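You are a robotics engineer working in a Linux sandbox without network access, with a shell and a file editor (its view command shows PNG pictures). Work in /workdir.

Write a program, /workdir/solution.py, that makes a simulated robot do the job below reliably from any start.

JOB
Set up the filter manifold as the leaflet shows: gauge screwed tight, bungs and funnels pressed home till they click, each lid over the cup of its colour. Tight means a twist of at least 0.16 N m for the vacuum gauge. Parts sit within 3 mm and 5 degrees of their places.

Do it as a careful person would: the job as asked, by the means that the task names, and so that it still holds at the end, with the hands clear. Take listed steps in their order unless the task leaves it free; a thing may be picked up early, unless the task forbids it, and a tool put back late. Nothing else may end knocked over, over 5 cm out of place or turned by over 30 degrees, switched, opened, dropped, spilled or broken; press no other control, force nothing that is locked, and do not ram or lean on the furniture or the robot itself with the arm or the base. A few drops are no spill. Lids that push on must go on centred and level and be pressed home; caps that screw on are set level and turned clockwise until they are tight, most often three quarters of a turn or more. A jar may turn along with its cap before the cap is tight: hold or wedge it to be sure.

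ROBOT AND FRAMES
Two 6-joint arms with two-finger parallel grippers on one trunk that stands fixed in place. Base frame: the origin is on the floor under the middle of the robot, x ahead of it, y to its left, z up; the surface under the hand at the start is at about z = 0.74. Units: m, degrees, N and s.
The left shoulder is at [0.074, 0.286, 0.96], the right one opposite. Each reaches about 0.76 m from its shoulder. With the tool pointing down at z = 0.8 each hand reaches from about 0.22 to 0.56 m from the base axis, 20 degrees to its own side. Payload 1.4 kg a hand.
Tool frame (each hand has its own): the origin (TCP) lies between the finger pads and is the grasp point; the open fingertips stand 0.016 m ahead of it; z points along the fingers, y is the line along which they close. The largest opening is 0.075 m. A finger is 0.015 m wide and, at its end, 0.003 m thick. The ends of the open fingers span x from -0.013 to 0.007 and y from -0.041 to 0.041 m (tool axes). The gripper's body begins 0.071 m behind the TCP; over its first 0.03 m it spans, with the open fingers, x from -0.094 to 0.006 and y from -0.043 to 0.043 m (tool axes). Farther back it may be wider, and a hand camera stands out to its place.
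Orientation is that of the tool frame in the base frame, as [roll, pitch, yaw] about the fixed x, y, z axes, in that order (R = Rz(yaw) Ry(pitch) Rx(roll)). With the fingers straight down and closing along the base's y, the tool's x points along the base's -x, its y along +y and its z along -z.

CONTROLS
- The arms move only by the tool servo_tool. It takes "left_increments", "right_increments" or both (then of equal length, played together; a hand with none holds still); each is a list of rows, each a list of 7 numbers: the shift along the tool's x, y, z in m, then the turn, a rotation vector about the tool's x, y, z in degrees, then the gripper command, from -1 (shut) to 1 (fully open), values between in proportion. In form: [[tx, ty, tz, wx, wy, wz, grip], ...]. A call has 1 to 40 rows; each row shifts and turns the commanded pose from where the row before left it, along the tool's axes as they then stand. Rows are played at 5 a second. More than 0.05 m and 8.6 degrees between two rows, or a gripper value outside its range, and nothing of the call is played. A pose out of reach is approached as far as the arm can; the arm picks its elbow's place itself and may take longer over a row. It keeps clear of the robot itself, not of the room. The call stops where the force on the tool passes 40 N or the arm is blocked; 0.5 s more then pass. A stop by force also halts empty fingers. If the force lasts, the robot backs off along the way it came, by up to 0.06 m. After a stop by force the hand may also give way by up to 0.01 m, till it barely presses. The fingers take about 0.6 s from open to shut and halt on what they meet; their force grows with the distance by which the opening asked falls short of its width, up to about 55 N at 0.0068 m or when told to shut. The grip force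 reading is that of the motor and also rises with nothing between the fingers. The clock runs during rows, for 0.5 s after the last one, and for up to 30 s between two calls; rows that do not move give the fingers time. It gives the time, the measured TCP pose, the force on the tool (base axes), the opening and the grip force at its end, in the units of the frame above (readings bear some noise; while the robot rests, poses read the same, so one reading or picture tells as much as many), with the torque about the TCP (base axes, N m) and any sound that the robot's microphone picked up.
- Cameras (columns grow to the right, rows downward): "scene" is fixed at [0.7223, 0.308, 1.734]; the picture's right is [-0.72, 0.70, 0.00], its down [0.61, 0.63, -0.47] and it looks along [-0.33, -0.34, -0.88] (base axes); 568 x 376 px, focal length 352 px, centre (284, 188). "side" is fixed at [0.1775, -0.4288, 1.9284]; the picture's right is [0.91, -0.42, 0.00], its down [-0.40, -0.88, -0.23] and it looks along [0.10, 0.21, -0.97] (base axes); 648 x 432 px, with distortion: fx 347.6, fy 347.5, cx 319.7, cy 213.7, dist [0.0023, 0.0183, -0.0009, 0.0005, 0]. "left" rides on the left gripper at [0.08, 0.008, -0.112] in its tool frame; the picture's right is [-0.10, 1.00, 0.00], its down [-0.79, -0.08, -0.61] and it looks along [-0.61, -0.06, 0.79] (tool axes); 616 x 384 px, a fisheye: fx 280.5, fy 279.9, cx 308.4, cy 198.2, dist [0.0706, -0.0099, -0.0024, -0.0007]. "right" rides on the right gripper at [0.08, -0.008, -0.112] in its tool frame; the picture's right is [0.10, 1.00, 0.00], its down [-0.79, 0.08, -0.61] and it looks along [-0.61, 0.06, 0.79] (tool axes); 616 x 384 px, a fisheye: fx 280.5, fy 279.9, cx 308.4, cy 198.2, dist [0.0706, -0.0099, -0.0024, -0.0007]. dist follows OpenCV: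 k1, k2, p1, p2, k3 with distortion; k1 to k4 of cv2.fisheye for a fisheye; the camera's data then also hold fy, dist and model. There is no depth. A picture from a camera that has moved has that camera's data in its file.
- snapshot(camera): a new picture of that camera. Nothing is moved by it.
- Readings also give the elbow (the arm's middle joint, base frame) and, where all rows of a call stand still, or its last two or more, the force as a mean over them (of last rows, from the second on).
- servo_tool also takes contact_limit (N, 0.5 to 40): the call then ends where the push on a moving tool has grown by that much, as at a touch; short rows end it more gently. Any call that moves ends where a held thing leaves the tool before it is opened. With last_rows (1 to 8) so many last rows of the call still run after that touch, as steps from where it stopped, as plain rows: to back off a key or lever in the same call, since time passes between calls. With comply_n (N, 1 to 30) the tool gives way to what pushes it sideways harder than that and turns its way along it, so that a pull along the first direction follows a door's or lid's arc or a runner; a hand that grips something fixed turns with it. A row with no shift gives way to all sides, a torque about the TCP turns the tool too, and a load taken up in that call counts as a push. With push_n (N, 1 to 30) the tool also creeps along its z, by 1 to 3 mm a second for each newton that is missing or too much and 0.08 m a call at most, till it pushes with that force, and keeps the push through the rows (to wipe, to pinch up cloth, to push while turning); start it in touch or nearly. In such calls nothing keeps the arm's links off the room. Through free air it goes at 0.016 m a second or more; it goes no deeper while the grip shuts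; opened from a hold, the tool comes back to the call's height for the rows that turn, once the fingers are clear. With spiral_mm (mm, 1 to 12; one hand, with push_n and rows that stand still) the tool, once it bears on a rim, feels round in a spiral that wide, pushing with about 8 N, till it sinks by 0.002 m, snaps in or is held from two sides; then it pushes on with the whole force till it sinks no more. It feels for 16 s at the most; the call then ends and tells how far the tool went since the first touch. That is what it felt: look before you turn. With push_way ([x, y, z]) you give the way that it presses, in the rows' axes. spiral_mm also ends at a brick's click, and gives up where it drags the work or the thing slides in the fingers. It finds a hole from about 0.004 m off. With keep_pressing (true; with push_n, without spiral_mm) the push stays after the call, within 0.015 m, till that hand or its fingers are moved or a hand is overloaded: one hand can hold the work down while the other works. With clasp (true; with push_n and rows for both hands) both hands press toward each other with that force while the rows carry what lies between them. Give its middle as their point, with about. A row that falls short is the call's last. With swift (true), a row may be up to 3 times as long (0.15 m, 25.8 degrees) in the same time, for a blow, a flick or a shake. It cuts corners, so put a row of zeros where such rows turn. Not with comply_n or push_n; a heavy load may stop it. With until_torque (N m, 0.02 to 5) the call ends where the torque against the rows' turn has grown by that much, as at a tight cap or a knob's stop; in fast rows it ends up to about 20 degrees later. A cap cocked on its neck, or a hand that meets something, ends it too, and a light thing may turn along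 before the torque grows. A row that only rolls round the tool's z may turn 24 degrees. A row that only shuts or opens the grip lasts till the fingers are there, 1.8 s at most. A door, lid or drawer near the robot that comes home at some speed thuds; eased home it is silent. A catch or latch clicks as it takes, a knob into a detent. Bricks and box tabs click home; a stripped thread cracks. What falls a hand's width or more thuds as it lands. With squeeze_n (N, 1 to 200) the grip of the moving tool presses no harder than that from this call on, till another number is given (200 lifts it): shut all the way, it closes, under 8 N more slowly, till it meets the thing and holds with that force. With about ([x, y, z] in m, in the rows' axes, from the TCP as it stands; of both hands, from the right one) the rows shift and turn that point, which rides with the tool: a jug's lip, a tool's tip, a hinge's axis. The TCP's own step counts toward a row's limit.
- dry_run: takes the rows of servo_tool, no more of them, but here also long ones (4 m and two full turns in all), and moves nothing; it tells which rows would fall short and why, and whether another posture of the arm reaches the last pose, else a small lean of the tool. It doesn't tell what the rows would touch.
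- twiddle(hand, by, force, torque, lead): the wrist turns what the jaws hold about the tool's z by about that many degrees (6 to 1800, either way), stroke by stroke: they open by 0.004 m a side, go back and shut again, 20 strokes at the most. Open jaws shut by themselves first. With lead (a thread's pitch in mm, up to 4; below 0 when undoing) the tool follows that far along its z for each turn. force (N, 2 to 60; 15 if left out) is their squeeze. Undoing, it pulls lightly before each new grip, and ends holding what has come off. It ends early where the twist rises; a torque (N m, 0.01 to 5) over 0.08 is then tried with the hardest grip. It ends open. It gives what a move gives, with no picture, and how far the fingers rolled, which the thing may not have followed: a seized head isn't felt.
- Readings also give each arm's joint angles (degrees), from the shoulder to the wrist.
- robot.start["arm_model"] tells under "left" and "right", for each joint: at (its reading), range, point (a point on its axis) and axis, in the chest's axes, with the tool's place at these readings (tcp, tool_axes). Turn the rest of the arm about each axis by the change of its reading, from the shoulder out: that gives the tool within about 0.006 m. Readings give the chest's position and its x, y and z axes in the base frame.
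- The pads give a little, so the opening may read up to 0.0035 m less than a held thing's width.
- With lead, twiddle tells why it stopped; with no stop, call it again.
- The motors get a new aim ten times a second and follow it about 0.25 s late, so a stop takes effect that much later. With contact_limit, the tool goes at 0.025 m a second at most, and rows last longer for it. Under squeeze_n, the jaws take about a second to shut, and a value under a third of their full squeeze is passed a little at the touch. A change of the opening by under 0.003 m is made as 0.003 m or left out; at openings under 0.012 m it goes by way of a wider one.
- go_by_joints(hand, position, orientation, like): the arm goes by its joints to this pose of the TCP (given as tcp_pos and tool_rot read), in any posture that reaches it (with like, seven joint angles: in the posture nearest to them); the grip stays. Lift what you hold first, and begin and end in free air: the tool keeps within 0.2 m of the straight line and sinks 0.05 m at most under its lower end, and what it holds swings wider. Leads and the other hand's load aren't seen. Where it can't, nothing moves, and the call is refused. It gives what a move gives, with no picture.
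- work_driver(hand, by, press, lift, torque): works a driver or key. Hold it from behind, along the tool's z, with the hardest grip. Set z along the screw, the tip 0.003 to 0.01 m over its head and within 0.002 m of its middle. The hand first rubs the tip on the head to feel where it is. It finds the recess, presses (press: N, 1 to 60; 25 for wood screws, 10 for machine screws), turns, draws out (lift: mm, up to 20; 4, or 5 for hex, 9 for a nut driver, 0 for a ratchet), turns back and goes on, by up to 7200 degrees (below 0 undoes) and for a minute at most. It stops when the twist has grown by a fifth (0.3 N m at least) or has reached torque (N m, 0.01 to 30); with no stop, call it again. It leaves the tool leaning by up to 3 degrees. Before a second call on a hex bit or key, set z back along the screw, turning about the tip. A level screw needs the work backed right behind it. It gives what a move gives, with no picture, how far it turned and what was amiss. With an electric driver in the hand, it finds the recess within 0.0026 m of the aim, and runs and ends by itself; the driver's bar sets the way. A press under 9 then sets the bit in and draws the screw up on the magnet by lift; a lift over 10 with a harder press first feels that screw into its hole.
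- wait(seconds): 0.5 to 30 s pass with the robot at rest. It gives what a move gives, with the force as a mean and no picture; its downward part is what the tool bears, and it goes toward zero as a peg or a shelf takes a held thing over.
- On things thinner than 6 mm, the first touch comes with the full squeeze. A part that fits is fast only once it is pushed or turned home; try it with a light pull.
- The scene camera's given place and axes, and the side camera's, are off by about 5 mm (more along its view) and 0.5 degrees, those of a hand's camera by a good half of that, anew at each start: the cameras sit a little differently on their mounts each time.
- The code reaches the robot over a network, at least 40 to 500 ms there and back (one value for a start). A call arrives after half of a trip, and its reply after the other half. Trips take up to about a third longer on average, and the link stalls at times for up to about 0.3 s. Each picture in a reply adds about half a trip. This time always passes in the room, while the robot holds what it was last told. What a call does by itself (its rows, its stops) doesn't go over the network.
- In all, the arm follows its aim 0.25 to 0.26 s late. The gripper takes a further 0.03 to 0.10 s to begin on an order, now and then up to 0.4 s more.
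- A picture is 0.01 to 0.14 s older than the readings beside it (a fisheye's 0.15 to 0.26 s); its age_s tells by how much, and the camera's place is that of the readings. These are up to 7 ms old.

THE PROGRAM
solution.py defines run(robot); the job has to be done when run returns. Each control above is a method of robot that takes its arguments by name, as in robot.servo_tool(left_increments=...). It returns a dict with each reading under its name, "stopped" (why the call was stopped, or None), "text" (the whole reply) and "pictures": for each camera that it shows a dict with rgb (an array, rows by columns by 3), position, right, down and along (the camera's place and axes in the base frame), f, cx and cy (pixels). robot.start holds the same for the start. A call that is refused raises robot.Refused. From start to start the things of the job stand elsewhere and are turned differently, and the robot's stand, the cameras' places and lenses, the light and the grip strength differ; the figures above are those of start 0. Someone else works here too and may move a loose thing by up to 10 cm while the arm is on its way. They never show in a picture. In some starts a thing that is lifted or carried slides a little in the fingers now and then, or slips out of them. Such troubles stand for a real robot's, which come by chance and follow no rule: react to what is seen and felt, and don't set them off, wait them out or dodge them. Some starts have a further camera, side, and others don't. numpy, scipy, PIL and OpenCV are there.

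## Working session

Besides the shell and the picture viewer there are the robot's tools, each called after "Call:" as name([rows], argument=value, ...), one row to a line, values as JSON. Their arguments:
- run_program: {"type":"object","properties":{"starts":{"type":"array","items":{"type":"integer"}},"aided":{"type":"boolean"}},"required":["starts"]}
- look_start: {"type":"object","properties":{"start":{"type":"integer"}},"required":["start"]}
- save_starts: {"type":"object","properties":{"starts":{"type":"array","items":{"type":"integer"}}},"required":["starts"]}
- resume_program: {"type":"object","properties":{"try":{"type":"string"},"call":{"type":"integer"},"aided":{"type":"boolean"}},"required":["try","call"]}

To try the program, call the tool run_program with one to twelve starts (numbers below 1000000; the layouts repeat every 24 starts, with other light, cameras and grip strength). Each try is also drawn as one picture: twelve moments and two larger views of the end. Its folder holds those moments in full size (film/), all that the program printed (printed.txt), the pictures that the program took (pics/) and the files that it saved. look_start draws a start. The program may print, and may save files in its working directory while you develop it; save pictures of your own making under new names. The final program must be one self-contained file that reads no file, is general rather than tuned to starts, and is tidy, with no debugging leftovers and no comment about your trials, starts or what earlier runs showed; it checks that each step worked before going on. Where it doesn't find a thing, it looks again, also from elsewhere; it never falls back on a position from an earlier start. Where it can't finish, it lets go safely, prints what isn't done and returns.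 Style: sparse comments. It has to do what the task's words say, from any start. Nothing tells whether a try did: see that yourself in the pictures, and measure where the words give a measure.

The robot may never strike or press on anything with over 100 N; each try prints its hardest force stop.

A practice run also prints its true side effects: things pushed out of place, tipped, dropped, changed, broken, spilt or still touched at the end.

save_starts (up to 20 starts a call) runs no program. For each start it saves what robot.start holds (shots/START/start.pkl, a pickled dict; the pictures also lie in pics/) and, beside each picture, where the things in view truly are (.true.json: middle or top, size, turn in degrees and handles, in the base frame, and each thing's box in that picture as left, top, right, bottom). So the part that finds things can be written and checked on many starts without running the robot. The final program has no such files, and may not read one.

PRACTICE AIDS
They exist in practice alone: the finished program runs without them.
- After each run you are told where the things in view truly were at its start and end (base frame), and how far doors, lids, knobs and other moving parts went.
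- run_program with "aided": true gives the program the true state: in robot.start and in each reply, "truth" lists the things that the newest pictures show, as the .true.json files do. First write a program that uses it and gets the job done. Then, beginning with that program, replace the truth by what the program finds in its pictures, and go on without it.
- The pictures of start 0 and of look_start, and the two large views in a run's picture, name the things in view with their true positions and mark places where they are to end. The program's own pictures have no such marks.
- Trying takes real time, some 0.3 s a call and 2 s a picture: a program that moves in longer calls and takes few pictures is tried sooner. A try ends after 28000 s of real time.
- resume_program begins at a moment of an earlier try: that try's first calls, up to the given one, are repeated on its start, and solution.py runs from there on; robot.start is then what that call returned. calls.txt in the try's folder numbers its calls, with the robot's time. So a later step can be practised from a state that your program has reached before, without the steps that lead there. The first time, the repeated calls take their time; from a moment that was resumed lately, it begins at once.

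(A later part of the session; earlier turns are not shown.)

```bash
cd /workdir && wc -l src/*.py dev/*.py && cat src/a_geom.py src/b_body.py
```

```text
   120 src/a_geom.py
   195 src/b_body.py
   207 src/c_view.py
   217 src/d_arm.py
   143 src/e_calib.py
   266 src/f_detect.py
   236 src/g_plan.py
   263 src/h_work.py
    21 dev/an0.py
    37 dev/an1.py
    39 dev/an2.py
    62 dev/ba0.py
    83 dev/base0.py
    32 dev/cal0.py
     6 dev/calall.py
    23 dev/carve.py
    10 dev/detall.py
    31 dev/e1.py
    12 dev/e2.py
    15 dev/e3.py
    12 dev/e4.py
    18 dev/e5.py
     6 dev/ed.py
    45 dev/exp_base.py
    34 dev/fing.py
    98 dev/geo.py
    47 dev/geo2.py
    69 dev/geo_head.py
    68 dev/hook.py
    17 dev/kin.py
    62 dev/lib.py
     9 dev/lst.py
    14 dev/mont.py
     9 dev/moves.py
    16 dev/plotall.py
    20 dev/rec.py
    23 dev/simplan.py
    10 dev/t1.py
    17 dev/t10.py
    29 dev/t11.py
    15 dev/t12.py
    26 dev/t13.py
    13 dev/t14.py
    20 dev/t15.py
     8 dev/t16.py
    29 dev/t17.py
    25 dev/t18.py
    13 dev/t19.py
     3 dev/t2.py
    10 dev/t20.py
    16 dev/t21.py
    13 dev/t22.py
     4 dev/t23.py
    11 dev/t24.py
    17 dev/t25.py
    13 dev/t3.py
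    15 dev/t4.py
     5 dev/t5.py
     8 dev/t6.py
    10 dev/t7.py
    26 dev/t8.py
    13 dev/t9.py
    10 dev/tri.py
    42 dev/vis0.py
  3006 total
"""Sets up the filter manifold: gauge, bungs, supports, discs, funnels, lids."""
import cv2
import numpy as np
import scipy.sparse as sparse
from scipy.sparse.csgraph import connected_components, dijkstra
from scipy.spatial import ConvexHull
from scipy.spatial.transform import Rotation

TABLE = 0.74
X, Y, Z = np.eye(3)
SIDE = {"left": 1, "right": -1}
OTHER = {"left": "right", "right": "left"}
OPEN = 0.075


# ---------------------------------------------------------------- geometry

def norm(v):
    return np.linalg.norm(v, axis=-1)


def unit(v):
    return v / (norm(v)[..., None] + 1e-12)


def flat(v):
    return np.asarray(v) * [1, 1, 0]


def spin(vector):
    return Rotation.from_rotvec(vector).as_matrix()


def rotvec(matrix):
    return Rotation.from_matrix(matrix).as_rotvec()


def turn(axis, degrees):
    """Rotation about coordinate axis 0, 1 or 2, for any array of angles."""
    a = np.radians(degrees)
    i, j = (axis + 1) % 3, (axis + 2) % 3
    R = np.zeros(np.shape(a) + (3, 3))
    R[..., axis, axis] = 1
    R[..., i, i] = R[..., j, j] = np.cos(a)
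    R[..., j, i] = np.sin(a)
    R[..., i, j] = -R[..., j, i]
    return R


def skew(v):
    return np.cross(np.eye(3), np.asarray(v)[..., None, :])


def angle(a, b):
    return np.degrees(np.arctan2(norm(np.cross(a, b)), np.sum(a * b, -1)))


def heading(v):
    return np.degrees(np.arctan2(v[..., 1], v[..., 0]))


def align(a, b):
    """The least rotation that takes direction a to b."""
    return spin(unit(np.cross(a, b)) * np.radians(angle(a, b)))


def tool(yaw, pitch):
    """Fingers down, leaning by pitch toward yaw; the camera trails behind."""
    return turn(2, yaw) @ turn(1, 180 - np.asarray(pitch))


# ---------------------------------------------------------------- kinematics

UPPER, FORE, FORE_BEND = 0.264, np.hypot(0.245, 0.06), np.arctan2(0.06, 0.245)
WRIST, TCP_OFFSET = 0.074, np.array([0.044, 0, 0.1663])
LOW = np.array([-148, -88, 2, -88, 2, -118])
HIGH = np.array([173, 118, 175, 88, 178, 118])


def shoulder(hand):
    return np.array([0.06, 0.3 * SIDE[hand], 0.96])


def chain(hand, q):
    """Tool pose, then a point on each joint's axis and these axes."""
    s = SIDE[hand]
    base = turn(2, -s * q[..., 0])
    out, across = base[..., 0], base[..., 1]
    slope = q[..., 1] + q[..., 2] - 90
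    upper, fore = np.radians(q[..., 1, None]), np.radians(slope[..., None]) - FORE_BEND
    wrist = base @ turn(1, slope + q[..., 3])
    R = wrist @ turn(2, s * (q[..., 4] - 90)) @ turn(0, -s * q[..., 5]) @ turn(1, 90)
    p1 = shoulder(hand) + 0.02 * out
    p2 = p1 + UPPER * (np.sin(upper) * out + np.cos(upper) * Z)
    p3 = p2 + FORE * (np.cos(fore) * out - np.sin(fore) * Z)
    p4 = p3 + WRIST * wrist[..., 0]
    points = np.stack([p1 - 0.02 * out, p1, p2, p3, p4, p4], -2)
    axes = np.stack([-s * base[..., 2], across, across, across, s * wrist[..., 2], -s * R[..., 2]], -2)
    return p4 + R @ TCP_OFFSET, R, points, axes


def ik(hand, p, R, zero=0.0):
    """Joint angles and their margin to the limits in degrees (below 0: out of reach)."""
    s = SIDE[hand]
    w = p - R @ TCP_OFFSET - shoulder(hand)
    yaw = np.arctan2(w[..., 1], w[..., 0])
    across = np.cos(yaw)[..., None] * R[..., 1, :] - np.sin(yaw)[..., None] * R[..., 0, :]
    pitch = np.arctan2(-R[..., 2, 2], np.cos(yaw) * R[..., 0, 2] + np.sin(yaw) * R[..., 1, 2])
    pitch = np.where(pitch < -np.pi / 2, pitch + 2 * np.pi, pitch)
    r = np.hypot(w[..., 0], w[..., 1]) - 0.02 - WRIST * np.cos(pitch)
    z = w[..., 2] + WRIST * np.sin(pitch)
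    stretch = (r * r + z * z - UPPER ** 2 - FORE ** 2) / (2 * UPPER * FORE)
    bend = np.arccos(np.clip(stretch, -1, 1))
    lean = np.arctan2(r, z) - np.arctan2(FORE * np.sin(bend), UPPER + FORE * np.cos(bend))
    elbow = bend + FORE_BEND
    q = np.degrees(np.stack([-s * yaw, lean, elbow, pitch - lean - elbow + np.pi / 2,
                             np.pi / 2 + s * np.arcsin(np.clip(across[..., 2], -1, 1)),
                             -s * np.arctan2(across[..., 0], across[..., 1])], -1))
    margin = np.minimum(np.minimum(q - zero - LOW, HIGH + zero - q).min(-1), np.degrees(bend) / 2 - 4)
    return q, np.where(stretch > 1, 100 * (1 - stretch), margin)


# ---------------------------------------------------------------- shapes

class Shape:
    """Tubes (x, inner radius, outer radius, foot, top) and convex blocks, in mm.

    Rings (x, radius, z), walls (x, radius, foot, top) and lines are the edges that a picture shows.
    Paints (name, x, radius, z) are rings of one colour; the name None stands for the part's own colour.
    """

    def __init__(self, tubes=(), rings=(), walls=(), blocks=(), lines=(), paints=()):
        self.tubes = np.reshape(tubes, (-1, 5)) / 1000
        self.rings = np.reshape(rings, (-1, 3)) / 1000
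        self.walls = np.reshape(walls, (-1, 4)) / 1000
        hulls = [ConvexHull(np.array(block) / 1000) for block in blocks]
        self.blocks = [np.unique(hull.equations.round(6), axis=0) for hull in hulls]
        points, tangents = [np.zeros((0, 3))], [np.zeros((0, 3))]
        for a, b in np.reshape(lines, (-1, 2, 3)) / 1000:
            shares = np.linspace(0.12, 0.88, int(np.clip(norm(b - a) / 0.006, 4, 12)))[:, None]
            points.append(a + shares * (b - a))
            tangents.append(np.tile(unit(b - a), (len(shares), 1)))
        for x, r, z in self.rings:
            spokes = turn(2, np.arange(0, 360, 7.5 if r > 0.012 else 18))
            points.append([x, 0, z] + r * spokes[..., 0])
            tangents.append(spokes[..., 1])
        self.points, self.tangents = np.concatenate(points), np.concatenate(tangents)
        spokes = turn(2, np.arange(0, 360, 15))[..., 0]
        self.paints = {name: np.concatenate([[x, 0, z] + r * spokes for n, x, r, z in paints if n == name]) / 1000
                       for name, *_ in paints}
        self.corners = np.concatenate([[x, 0, z] + r * spokes for x, _, r, *ends in self.tubes for z in ends]
                                      + [hull.points[hull.vertices] for hull in hulls])
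        self.height = self.corners[:, 2].max()
        self.middle = (self.corners.min(0) + self.corners.max(0)) / 2
        self.size = norm(self.corners - self.middle).max()


def creases(*blocks):
    lines = []
    for hull in map(ConvexHull, blocks):
        lines += [hull.points[np.delete(hull.simplices[i], k)] for i, near in enumerate(hull.neighbors)
                  for k, j in enumerate(near) if i < j and hull.equations[i, :3] @ hull.equations[j, :3] < 0.99]
    return lines


def box(xs, ys, zs):
    return [(x, y, z) for x in xs for y in ys for z in zs]


def prism(xs, half_profile):
    return [(x, s * y, z) for x in xs for y, z in half_profile for s in (-1, 1)]


COLOURS = ("red", "green", "blue")
CUPS, PORT = (-130.5, -40.5, 49.5), 124.5
PLATES = [prism(xs, [(55, 1), (55, 11.5), (18, 48)]) for xs in ((-181.5, -169.5), (148.5, 160.5))]
PIPES = [prism((-170, 149), [(5.5, 19), (13, 26.5), (13, 37.5), (5.5, 45)]), box((160, 181.5), (-5, 5), (27, 37))]
RACK = [box((-101, 101), (-16, 16), (2, 31)), box((-115, 115), (-18, 18), (0, 3))]
SHAPES = {
    "manifold": Shape(
        tubes=[(x, *tube) for x in CUPS for tube in ((15.7, 19, 46, 80), (0, 19, 46, 60))]
        + [(PORT, 0, 3.7, 40, 70), (PORT, 0, 8, 36, 58)],
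        rings=[(x, r, z) for x in CUPS for r, z in ((19.1, 46.2), (19.1, 60), (19, 80), (15.7, 80))],
        walls=[(x, 19, *ends) for x in CUPS for ends in ((46, 60), (60, 80))],
        blocks=PLATES + PIPES, lines=creases(*PLATES),
        paints=[(colour, x, r, z) for colour, x in zip(COLOURS, CUPS) for r, z in ((19, 53), (10, 60))]),
    "rack": Shape(
        blocks=RACK, lines=creases(RACK[0]), rings=[(x, 6.5, 31) for x in (-85, 0, 85)],
        paints=[("slate", x, 10, 31) for x in (-85, -40, 40, 85)]),
    "gauge": Shape(
        tubes=[(0, 4, 10, 0, 18), (0, 0, 24, 17, 37)],
        rings=[(0, 10, 0), (0, 24, 17), (0, 24, 36.7), (0, 22, 37)],
        walls=[(0, 10, 0, 17), (0, 24, 17, 37)],
        paints=[("black", 0, 24, 26), ("black", 0, 18, 17), ("white", 0, 14, 37)]),
    "bung": Shape(
        tubes=[(0, 7.5, 13.6, 0, 17), (0, 7.5, 19, 16, 28)],
        rings=[(0, 13.6, 0.5), (0, 18.9, 15.8), (0, 19, 28), (0, 7.5, 28)],
        walls=[(0, 14, 0, 16), (0, 19, 16, 28)],
        paints=[("brown", 0, 14, 28), ("brown", 0, 19, 22), ("brown", 0, 13.6, 8)]),
    "support": Shape(
        tubes=[(0, 0, 5.5, 0, 30), (0, 0, 12, 26, 33), (0, 0, 19, 32, 38), (0, 0, 27, 37, 49),
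               (0, 21.3, 23.6, 48, 56)],
        rings=[(0, 5.2, 0), (0, 26.8, 37), (0, 27, 49), (0, 23.5, 56), (0, 21.4, 56), (0, 21.2, 51.2)],
        walls=[(0, 5.2, 0, 22), (0, 27, 37, 49)],
        paints=[("cream", 0, 14, 51), ("cream", 0, 27, 43), ("cream", 0, 19, 33)]),
    "disc": Shape(
        tubes=[(0, 0, 20, 0, 10)], rings=[(0, 20, 1), (0, 20, 9.7)], walls=[(0, 20, 0, 10)],
        paints=[("speckled", 0, 7, 10), ("speckled", 0, 15, 10)]),
    "funnel": Shape(
        tubes=[(0, 25.5, 27.7, 0, 75)],
        rings=[(0, 27.5, 0), (0, 25.5, 0), (0, 27.5, 16), (0, 27.6, 75)],
        walls=[(0, 27.6, 0, 16), (0, 27.6, 16, 75)],
        paints=[("black", 0, 27.7, 8), ("black", 0, 25.5, 8), ("amber", 0, 27.7, 40), ("amber", 0, 27.7, 65)]),
    "lid": Shape(
        tubes=[(0, 0, 22, 0, 9), (0, 0, 29, 7.7, 10), (0, 0, 7, 9, 17), (0, 0, 8.8, 16, 28)],
        rings=[(0, 22, 0), (0, 29, 7.7), (0, 29, 10), (0, 8.6, 16), (0, 8.6, 28)],
        walls=[(0, 22, 0, 8), (0, 8.7, 16, 28)],
        paints=[(None, 0, 25, 10), (None, 0, 14, 10), (None, 0, 16, 0)]),
}


# A finger's sections: z, least and greatest x, thickness.
FINGER = np.array([(-64, -95, 2, 19), (-45, -66, 9, 19), (-15, -32, 8.5, 7), (3, -15, 8, 4.3), (16, -3, 6, 2.5)])
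PALM = box((-100, 7), (-56, 56), (-86, -63))


def finger_blocks(gap):
    sections = [box((low, high), (500 * gap, 500 * gap + thickness), [z]) for z, low, high, thickness in FINGER]
    return [np.vstack(part) * [1, s, 1] for s in (-1, 1) for part in (sections[:3], sections[2:])]


def gripper(gap):
    """The fingers and the palm in the tool frame."""
    lines = np.array([[(7.4, 2.2, 14), (8.2, 6.6, -14.7)], [(8.2, 6.6, -14.7), (9.1, 16.2, -40)],
                      [(-2.6, 0, 15), (-14.3, 0, 3)], [(-14.3, 0, 3), (-29.4, 0, -20)],
                      [(7.4, 0.6, 13), (7.4, 1.8, 13)]]) + [0, 500 * gap, 0]
    return Shape(blocks=finger_blocks(gap) + [PALM], lines=[lines, lines * [1, -1, 1]])


class Body:
    """A shape at a pose; a round part's origin is the middle of its foot."""

    def __init__(self, kind, p, R, colour=None, shape=None):
        self.kind, self.p, self.R, self.colour = kind, np.array(p, float), np.array(R, float), colour
        self.shape = shape or SHAPES[kind]
        self.quality = 0.0

    def at(self, p, R=None):
        return Body(self.kind, p, self.R if R is None else R, self.colour, self.shape)

    @property
    def axis(self):
        return self.R[:, 2]

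    @property
    def middle(self):
        return self.p + self.R @ self.shape.middle

    @property
    def top(self):
        return self.p + self.axis * self.shape.height

    @property
    def corners(self):
        return self.p + self.shape.corners @ self.R.T

    def move(self, shift, rotation=np.eye(3), pivot=0.0):
        self.p, self.R = rotation @ (self.p - pivot) + pivot + shift, rotation @ self.R

    def edges(self, eye):
        shape, eye = self.shape, (eye - self.p) @ self.R
        points, tangents = [shape.points], [shape.tangents]
        for x, r, foot, top in shape.walls:
            away = flat(eye - x * X)
            if norm(away) > 1.05 * r:
                spread = np.degrees(np.arccos(r / norm(away)))
                heights = foot + (top - foot) * np.linspace(0.15, 0.85, 12 if top - foot > 0.03 else 4)
                for spoke in turn(2, heading(away) + np.array([-spread, spread]))[..., 0]:
                    points.append(x * X + r * spoke + heights[:, None] * Z)
                    tangents.append(np.tile(Z, (len(heights), 1)))
        return np.concatenate(points) @ self.R.T + self.p, np.concatenate(tangents) @ self.R.T

    def hides(self, points, eye, grow):
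        """Which points the body, grown by some margin, hides from the eye."""
        start = (points - self.p) @ self.R
        way = (eye - points) @ self.R
        way[np.abs(way) < 1e-9] = 1e-9
        hidden = np.zeros(len(points), bool)
        if not np.any(norm(np.cross(self.shape.middle - start, unit(way))) < self.shape.size + 0.002):
            return hidden
        for x, inner, outer, foot, top in self.shape.tubes:
            ends = (np.array([[foot - grow], [top + grow]]) - start[:, 2]) / way[:, 2]
            first, last = np.maximum(ends.min(0), 0), np.minimum(ends.max(0), 1)
            s, w = start[:, :2] - [x, 0], way[:, :2]
            nearest = np.clip(-np.sum(s * w, 1) / np.sum(w * w, 1), first, last)
            radii = norm(s + np.array([nearest, first, last])[..., None] * w)
            hidden |= (first < last) & (radii[0] < outer + grow) & (radii.max(0) > inner - grow)
        for planes in self.shape.blocks:
            rate = way @ planes[:, :3].T + 1e-12
            cross = (grow - start @ planes[:, :3].T - planes[:, 3]) / rate
            hidden |= np.where(rate < 0, cross, 0).max(1) < np.where(rate > 0, cross, 1).min(1)
        return hidden

    def distance(self, points):
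        local = (points - self.p) @ self.R
        least = np.full(local.shape[:-1], np.inf)
        for x, inner, outer, foot, top in self.shape.tubes:
            r = np.hypot(local[..., 0] - x, local[..., 1])
            side = np.maximum(r - outer, inner - r) if inner else r - outer
            end = np.maximum(foot - local[..., 2], local[..., 2] - top)
            outside = np.hypot(np.maximum(side, 0), np.maximum(end, 0))
            least = np.minimum(least, outside + np.minimum(np.maximum(side, end), 0))
        for planes in self.shape.blocks:
            least = np.minimum(least, np.max(local @ planes[:, :3].T + planes[:, 3], -1))
        return least
```

```bash
cd /workdir && cat src/c_view.py src/d_arm.py
```

```text
# ---------------------------------------------------------------- pictures and outline fitting

LENS_RIM = 62
PAINTS = ("red", "green", "blue", "brown", "amber", "cream", "black", "white", "speckled", "slate", "dial")
ON_TABLE = [10, 10, 0, 0, 0, 10]


class View:
    """A picture with its camera's pose and lens."""

    def __init__(self, picture):
        self.rgb = np.asarray(picture["rgb"], np.uint8)
        self.p = np.array(picture["position"], float)
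        u, _, v = np.linalg.svd(np.array([picture[k] for k in ("right", "down", "along")]).T)
        self.R = u @ v
        self.focal = np.array([picture["f"], picture.get("fy", picture["f"])])
        self.centre = np.array([picture["cx"], picture["cy"]])
        self.dist = np.array(picture.get("dist", np.zeros(5)), float)
        self.fisheye = picture.get("model") == "fisheye"
        self.free = np.ones(self.rgb.shape[:2], np.uint8)
        self.noise = 0.5 + float(np.percentile(norm(slopes(self.rgb[:150, 100:-100])[0]), 30))
        self.paints = None

    def radius(self, theta):
        k = self.dist
        if self.fisheye:
            t = np.minimum(theta, 1.5) ** 2
            return theta * (1 + t * (k[0] + t * (k[1] + t * (k[2] + t * k[3]))))
        r = np.tan(np.minimum(theta, 1.3))
        t = np.minimum(r, 1.3) ** 2
        return r * (1 + t * (k[0] + t * (k[1] + t * k[4])))

    def project(self, points):
        v = (points - self.p) @ self.R
        r = np.hypot(v[..., 0], v[..., 1]) + 1e-12
        return v[..., :2] * (self.radius(np.arctan2(r, v[..., 2])) / r)[..., None] * self.focal + self.centre

    def rays(self, pixels):
        xy = (pixels - self.centre) / self.focal
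        table = np.linspace(0, 1.5, 600)
        theta = np.interp(norm(xy), self.radius(table), table)[..., None]
        return np.concatenate([unit(xy) * np.sin(theta), np.cos(theta)], -1) @ self.R.T

    def on_level(self, pixels, z):
        rays = self.rays(pixels)
        return self.p + rays * (z - self.p[2]) / np.minimum(rays[..., 2:], -1e-3)

    def shows(self, points):
        return sample(self.free, self.project(points), cv2.INTER_NEAREST) > 0

    def cover(self, body):
        """Marks what the body hides as not shown."""
        height, width = self.free.shape
        pixels = np.stack(np.meshgrid(np.arange(2, width, 4), np.arange(2, height, 4)), -1) - 0.5
        rays = self.rays(pixels)
        hidden = body.hides(self.p + rays.reshape(-1, 3), self.p, 0.0012).reshape(pixels.shape[:2])
        hidden |= angle(rays, self.R[:, 2]) > LENS_RIM
        self.free = (cv2.resize(hidden.astype(np.float32), (width, height)) < 0.3).astype(np.uint8)

    def painted(self, paint, points):
        if self.paints is None:
            self.paints = classify(self.rgb, self.arm.white)
        return sample(self.paints, self.project(points), cv2.INTER_NEAREST) >> PAINTS.index(paint) & 1

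    def edge_strength(self, pixels, normals, grain, how):
        """Gradients across and along the edges, in units of the noise; bright grain is filled in first."""
        size = np.array(self.free.shape[::-1])
        low = np.clip(pixels.min((0, 1)) - 6 - grain, 0, size - 8).astype(int)
        high = np.clip(pixels.max((0, 1)) + 7 + grain, low + 8, size).astype(int)
        patch = self.rgb[low[1]:high[1], low[0]:high[0]]
        if grain:
            patch = cv2.morphologyEx(patch, cv2.MORPH_OPEN, cv2.getStructuringElement(cv2.MORPH_ELLIPSE, (grain, grain)))
        gx, gy = (sample(g, pixels - low, how) for g in slopes(patch))
        nx, ny = (normals / self.noise).astype(np.float32).T[:, :, None, None]
        return [np.sqrt(np.einsum("ijk,ijk->ij", g, g)) for g in (gx * nx + gy * ny, gy * nx - gx * ny)]


def slopes(rgb):
    """Gradients of brightness and of two colour differences."""
    mix = np.float32([[0.33, 0.34, 0.33], [0.8, -0.8, 0], [-0.5, -0.5, 1.0]])
    image = cv2.GaussianBlur(cv2.transform(rgb.astype(np.float32), mix), (0, 0), 0.7)
    return cv2.Scharr(image, -1, 1, 0, scale=1 / 32), cv2.Scharr(image, -1, 0, 1, scale=1 / 32)


def classify(rgb, table):
    """One bit for each of the paints, with the table's colour taken as white."""
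    image = (rgb / table).astype(np.float32)
    hue, tint, light = cv2.split(cv2.cvtColor(cv2.GaussianBlur(image, (0, 0), 1), cv2.COLOR_RGB2HSV))

    def hued(low, high, least, most=1.0):
        return ((hue - low) % 360 < high - low) & (tint > least) & (tint <= most) & (light > 0.15)

    corners = cv2.cornerMinEigenVal(image.mean(2), 5) > 0.035 ** 2
    black, white = (light < 0.42) & (tint < 0.4), (light > 0.6) & (tint < 0.1)
    patches = cv2.connectedComponents(np.uint8(light > 0.75 * cv2.dilate(light, np.ones((7, 7)))), connectivity=4)[1]
    enclosed = (np.bincount(patches.ravel()) < 8000)[patches]
    masks = [hued(-18, 6.5, 0.3), hued(115, 165, 0.22), hued(203, 235, 0.36), hued(6.5, 21, 0.3), hued(22, 46, 0.3),
             hued(22, 65, 0.055, 0.22) & (light > 0.5), black, white, corners & (tint < 0.12) & (light > 0.25),
             hued(190, 240, 0.07, 0.36) & (light < 0.9), black | white & enclosed]
    return sum(mask.astype(np.uint16) << bit for bit, mask in enumerate(masks))


def sample(image, pixels, how=cv2.INTER_LINEAR):
    shape = pixels.shape[:-1] + image.shape[2:]
    if pixels.size == 0:
        return np.zeros(shape, image.dtype)
    table = pixels.astype(np.float32).reshape(len(pixels) if pixels.ndim > 2 else 1, -1, 2)
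    return cv2.remap(image, table, None, how).reshape(shape)


class Outline:
    """The edge points of some bodies that a view shows; they move as one rigid thing."""

    def __init__(self, view, bodies, others=(), solid=True):
        self.view = view
        points, tangents = (np.concatenate(a) for a in zip(*(b.edges(view.p) for b in bodies)))
        seen = np.ones(len(points), bool)
        for body in bodies if solid else ():
            seen[seen] = ~body.hides(points[seen], view.p, -0.0004)
        self.possible = max(seen.sum(), 1)
        seen[seen] = view.shows(points[seen])
        for body in others:
            seen[seen] = ~body.hides(points[seen], view.p, 0.0012)
        self.grain = 2 * round(0.85 / norm(view.p - bodies[0].p)) + 1 if bodies[0].kind == "disc" else 0
        self.points, self.tangents = points[seen], tangents[seen]
        self.pixels = view.project(self.points)
        along = unit(view.project(self.points + 1e-4 * self.tangents) - self.pixels)
        self.normals = along[:, ::-1] * [1, -1]

    def scores(self, shifts):
        """How well the outline lies on edges after each shift in space."""
        pick = slice(None, None, len(self.points) // 130 + 1)
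        pixels = self.view.project(self.points[pick, None] + shifts)
        across, along = self.view.edge_strength(pixels, self.normals[pick], self.grain, cv2.INTER_LINEAR)
        strength = np.maximum(across - along, 0)
        return np.mean(strength / (strength + 5), 0)

    def match(self, reach):
        """Offsets along the normals to the likeliest edges, with a weight for each."""
        steps = np.arange(-reach - 0.5, reach + 0.6, 0.5)
        pixels = self.pixels[:, None] + steps[:, None] * self.normals[:, None]
        across, along = self.view.edge_strength(pixels, self.normals, self.grain, cv2.INTER_CUBIC)
        before, here, after = across[:, :-2], across[:, 1:-1], across[:, 2:]
        strength = np.maximum(here - along[:, 1:-1] - 0.7, 0) * ((here > before) & (here >= after))
        strength = strength / (strength + 3)
        best = np.argmax(strength * np.exp(-(steps[1:-1] / reach) ** 2), 1)
        a, b, c, weight = (v[np.arange(len(best)), best] for v in (before, here, after, strength))
        return steps[best + 1] + np.clip(0.25 * (c - a) / (2 * b - a - c + 1e-6), -0.25, 0.25), weight

    def jacobian(self, pivot):
        """Change of the offsets with a shift and with a turn about the pivot."""
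        moved = self.view.project(self.points[:, None] + 1e-5 * np.eye(3)) - self.pixels[:, None]
        shift = np.einsum("nij,nj->ni", moved, self.normals) / 1e-5
        return np.concatenate([shift, np.cross(self.points - pivot, shift)], 1)


    def equations(self, reach):
        offsets, weights = self.match(reach)
        return offsets, weights / (1 + (2.5 * offsets / reach) ** 2)


def grid(reach, step):
    steps = np.arange(-round(reach / step), round(reach / step) + 1) * step
    return np.stack(np.meshgrid(steps, steps, [0.0]), -1).reshape(-1, 3)


def outlines(views, bodies, others=(), solid=True):
    found = [Outline(view, bodies, others, solid) for view in views]
    return [outline for outline in found if len(outline.points) > 12]


def slide(views, bodies, others, shifts, solid=True):
    """Gives the bodies the best of the shifts and returns its score."""
    found = outlines(views, bodies, others, solid)
    if not found:
        return 0.0
    shares = np.array([len(o.points) / o.possible for o in found])
    scores = shares @ [o.scores(shifts) for o in found] / (shares.sum() + 0.15)
    for body in bodies:
        body.move(shifts[scores.argmax()])
    return scores.max()


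def fit(views, bodies, others, spread, frame=np.eye(3), pivot=None, solid=True):
    """Moves the bodies as one onto their edges and returns the share of edge points that agree.

    The spread tells how far they may be off: mm along the frame's axes, then degrees about them.
    """
    basis = np.kron(np.eye(2), frame) * np.multiply(spread, np.repeat([0.001, np.radians(1)], 3))
    pivot = bodies[0].middle if pivot is None else pivot
    total, quality = np.zeros(6), 0.0
    for reach in (3, 3, 2, 1.5, 1.5):
        found = outlines(views, bodies, others, solid)
        if not found:
            return 0.0
        offsets, weights = (np.concatenate(a) for a in zip(*(o.equations(reach) for o in found)))
        J = np.concatenate([o.jacobian(pivot) for o in found]) @ basis
        step = np.linalg.solve((J.T * weights) @ J + np.eye(6), (J.T * weights) @ offsets - total)
        total += step
        shift, rotation = (basis @ step).reshape(2, 3)
        for body in bodies:
            body.move(shift, spin(rotation), pivot)
        pivot = pivot + shift
        quality = np.mean((np.abs(offsets) < 0.9) & (weights > 0.12))
    return quality


# ---------------------------------------------------------------- arms

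# How far the readings may be off: joint zeros and play (degrees), sag (degrees per m of lever),
# and the seats of the camera and of the shoulder (m, radians).
ZERO_SPREAD = np.array([0.6, 0.6, 0.6, 2.5, 2.5, 2.5])
PLAY_SPREAD = np.array([0.1, 0.05, 0.05, 0.12, 0.12, 0.12])
SAG, SAG_SPREAD = np.array([0, 0.5, 0.5, 5, 4, 0]), np.array([0, 0.8, 0.8, 2.5, 3, 0])
MOUNT_SPREAD = np.repeat([0.0003, 0.003], 3)
BASE_SPREAD = np.array([0.01, 0.007, 0.004, 0.005, 0.017, 0])
HAND_MASS_AT = np.array([-0.04, 0, -0.12])


class Trouble(Exception):
    """A step did not go as planned."""


class Arm:
    """One arm; poses and joint angles are the true ones, with the readings' errors taken out."""

    def __init__(self, robot, hand):
        self.robot, self.hand = robot, hand
        self.reply = robot.start
        self.grip = 2 * self.gap / OPEN - 1
        self.errors = np.zeros((4, 6))
        self.held = self.white = None
        self.heard = ""
        view = View(robot.snapshot(camera=hand)["pictures"][hand])
        p, R = self.read_pose()
        self.mount = (view.p - p) @ R, R.T @ view.R

    @property
    def gap(self):
        return self.reply[self.hand + "_finger_gap"]

    @property
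    def force(self):
        return np.array(self.reply[self.hand + "_ft_force"])

    def read_pose(self):
        return (np.array(self.reply[self.hand + "_tcp_pos"]),
                Rotation.from_euler("xyz", self.reply[self.hand + "_tool_rot"], degrees=True).as_matrix())

    def read_joints(self):
        return ik(self.hand, *self.read_pose())[0]

    def levers(self, q):
        p, R, points, axes = chain(self.hand, q)
        return np.cross((p + R @ HAND_MASS_AT)[..., None, :] - points, axes)[..., 2]

    @property
    def zero(self):
        return ZERO_SPREAD * self.errors[0]

    def bias(self, q):
        return self.zero + (SAG + SAG_SPREAD * self.errors[1]) * self.levers(q)

    def base(self):
        shift, rotation = (BASE_SPREAD * self.errors[3]).reshape(2, 3)
        R = spin(rotation)
        return shoulder(self.hand) + shift - R @ shoulder(self.hand), R

    def chain(self, q):
        shift, B = self.base()
        p, R, points, axes = chain(self.hand, q)
        return p @ B.T + shift, B @ R, points @ B.T + shift, axes @ B.T

    def fk(self, q):
        return self.chain(q)[:2]

    def ik(self, p, R):
        shift, B = self.base()
        return ik(self.hand, (p - shift) @ B, B.T @ R, self.zero)

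    def reach(self, p, R):
        """Joint angles for a pose, with the tool leaning outward if it has to."""
        leans = spin(np.outer(np.radians(np.arange(45)), np.cross(unit(flat(p - shoulder(self.hand))), Z)))
        q, margin = self.ik(p, leans @ R)
        return q[np.argmax(np.minimum(margin, 0.8))]

    @property
    def joints(self):
        q = self.read_joints()
        return q + self.bias(q)

    @property
    def pose(self):
        return self.fk(self.joints)

    def place_view(self, view):
        """Sets the view's pose; returns its change with the arm's errors and with the view's joint play."""
        p, R, points, axes = self.chain(view.joints + self.bias(view.joints) + PLAY_SPREAD * view.play)
        shift, rotation = (MOUNT_SPREAD * self.errors[2]).reshape(2, 3)
        view.p, view.R = p + R @ (shift + spin(rotation) @ self.mount[0]), R @ spin(rotation) @ self.mount[1]
        joint = np.radians(np.concatenate([np.cross(axes, view.p - points), axes], 1).T)
        mount = np.block([[R, -skew(view.p - p) @ R], [0 * R, R]])
        base = np.block([[np.eye(3), -skew(view.p - points[0])], [0 * R, np.eye(3)]])
        sag = joint * SAG_SPREAD * self.levers(view.joints)
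        return np.hstack([joint * ZERO_SPREAD, sag, mount * MOUNT_SPREAD, base * BASE_SPREAD]), joint * PLAY_SPREAD

    def view_of(self, picture):
        view = View(picture)
        view.arm, view.joints, view.play = self, self.read_joints(), np.zeros(6)
        self.place_view(view)
        return view

    def snapshot(self):
        return self.view_of(self.robot.snapshot(camera=self.hand)["pictures"][self.hand])

    def look(self):
        view = self.snapshot()
        view.cover(Body("hand", *self.pose, shape=gripper(self.gap)))
        return view

    @property
    def load(self):
        p, R = self.pose
        return self.held.at(p + R @ self.held.p, R @ self.held.R)

    def hold(self, body):
        p, R = self.pose
        self.held = body.at((body.p - p) @ R, R.T @ body.R)

    def check_load(self, view):
        """The held part as the view shows it; it may have slid in the fingers."""
        p, R = self.pose
        load = self.load
        slide([view], [load], (), grid(0.012, 0.001)[:, [0, 2, 1]] @ R.T)
        load.quality = fit([view], [load], (), [2, 0.5, 2, 1, 3, 1], R, p)
        return load

    def bringing(self, target, R, shift):
        """The tool pose, turned much like R, that puts the held part at a shift from the target."""
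        R = align(R @ self.held.axis, target.axis) @ R
        return target.p + shift - R @ self.held.p, R

    def find_mount(self, views):
        """Places the camera on the hand by the outline of the open fingers."""
        fingers = Body("hand", np.zeros(3), np.eye(3), shape=gripper(OPEN))
        for view in views:
            view.p, view.R = self.mount
        slide(views, [fingers], (), grid(0.01, 0.0005) @ self.mount[1].T, solid=False)
        for _ in range(2):
            fit(views, [fingers], (), [2, 2, 2, 0.05, 0.05, 0.05], pivot=np.zeros(3), solid=False)
        views[0].cover(fingers)
        self.mount = (self.mount[0] - fingers.p) @ fingers.R, fingers.R.T @ self.mount[1]
        for view in views:
            view.free = views[0].free
            self.place_view(view)

    def find_white(self, views):
        spots = grid(0.2, 0.01) * [1, 2, 0] + [0.45, -0.25, TABLE]
        self.white = np.median(np.concatenate([sample(v.rgb, v.project(spots[v.shows(spots)])) for v in views]), 0)

    def servo(self, rows, **options):
        """Plays the rows and tells whether the torque asked for ended them."""
        for first in range(0, len(rows), 40):
            chunk = [[*map(float, row), float(np.clip(self.grip, -1, 1))] for row in rows[first:first + 40]]
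            self.reply = self.robot.servo_tool(**{self.hand + "_increments": chunk}, **options)
            self.heard += str(self.reply.get("heard") or "")
            stopped = self.reply["stopped"]
            if stopped and "torque grew" in stopped:
                return True
            if stopped:
                raise Trouble(stopped)
        return False

    def set_gap(self, gap, **options):
        self.grip = 2 * gap / OPEN - 1
        self.servo(np.zeros((2, 6)), **options)

    def pressing(self, force):
        return {"push_n": force, "push_way": (-self.read_pose()[1][2]).tolist()}

    def press(self, force, seconds):
        self.servo(np.zeros((round(5 * seconds), 6)), **self.pressing(force))

    def follow(self, path, step=0.045, **options):
        """Goes through the joint angles of the path, by at most step a row."""
        knots = np.concatenate([[self.joints], path])
        fine = blend(knots, np.linspace(0, len(knots) - 1, 20 * len(knots)))
        p, R = self.fk(fine)
        twist = np.degrees(norm(rotvec(R[:-1].transpose(0, 2, 1) @ R[1:])))
        effort = np.cumsum(np.r_[0, np.maximum(norm(np.diff(p, axis=0)) / step, twist / 7.8) + 1e-9])
        q = blend(fine, np.interp(np.linspace(0, effort[-1], int(effort[-1]) + 2), effort, np.arange(len(fine))))
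        p, R, _, _ = chain(self.hand, q - self.bias(q - self.bias(q)))
        rows = np.hstack([np.einsum("nji,nj->ni", R[:-1], np.diff(p, axis=0)),
                          np.degrees(rotvec(R[:-1].transpose(0, 2, 1) @ R[1:]))])
        return self.servo(np.vstack([rows, np.zeros(6)]), **options)

    def line(self, p, R=None, step=0.02, **options):
        """Goes straight to a pose."""
        here, facing = self.pose
        shares = np.linspace(0, 1, 9)[1:, None]
        turns = spin(shares * rotvec(facing.T @ (facing if R is None else R)))
        return self.follow(list(map(self.reach, here + shares * (p - here), facing @ turns)), step, **options)

    def settle(self, p, R, within=0.0008):
        """Goes to a pose, then makes up for the joints' friction, which makes small moves overshoot."""
        R = self.fk(self.reach(p, R))[1]
        for _ in range(7):
            here, facing = self.pose
            if norm((p - here) * [1, 1, 0.6]) < within and norm(rotvec(facing.T @ R)) < 20 * within:
                break
            self.line(p - unit(p - here) * min(0.35 * norm(p - here), 0.001), R, 0.01)

    def lower(self, force, floor):
        """Lets the load sink until it bears on something or its middle is below the floor."""
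        height = np.inf
        while floor < self.load.middle[2] < height - 0.002:
            height = self.load.middle[2]
            self.press(force, 0.8)


def blend(rows, at):
    return np.stack([np.interp(at, np.arange(len(rows)), column) for column in np.transpose(rows)], -1)
```

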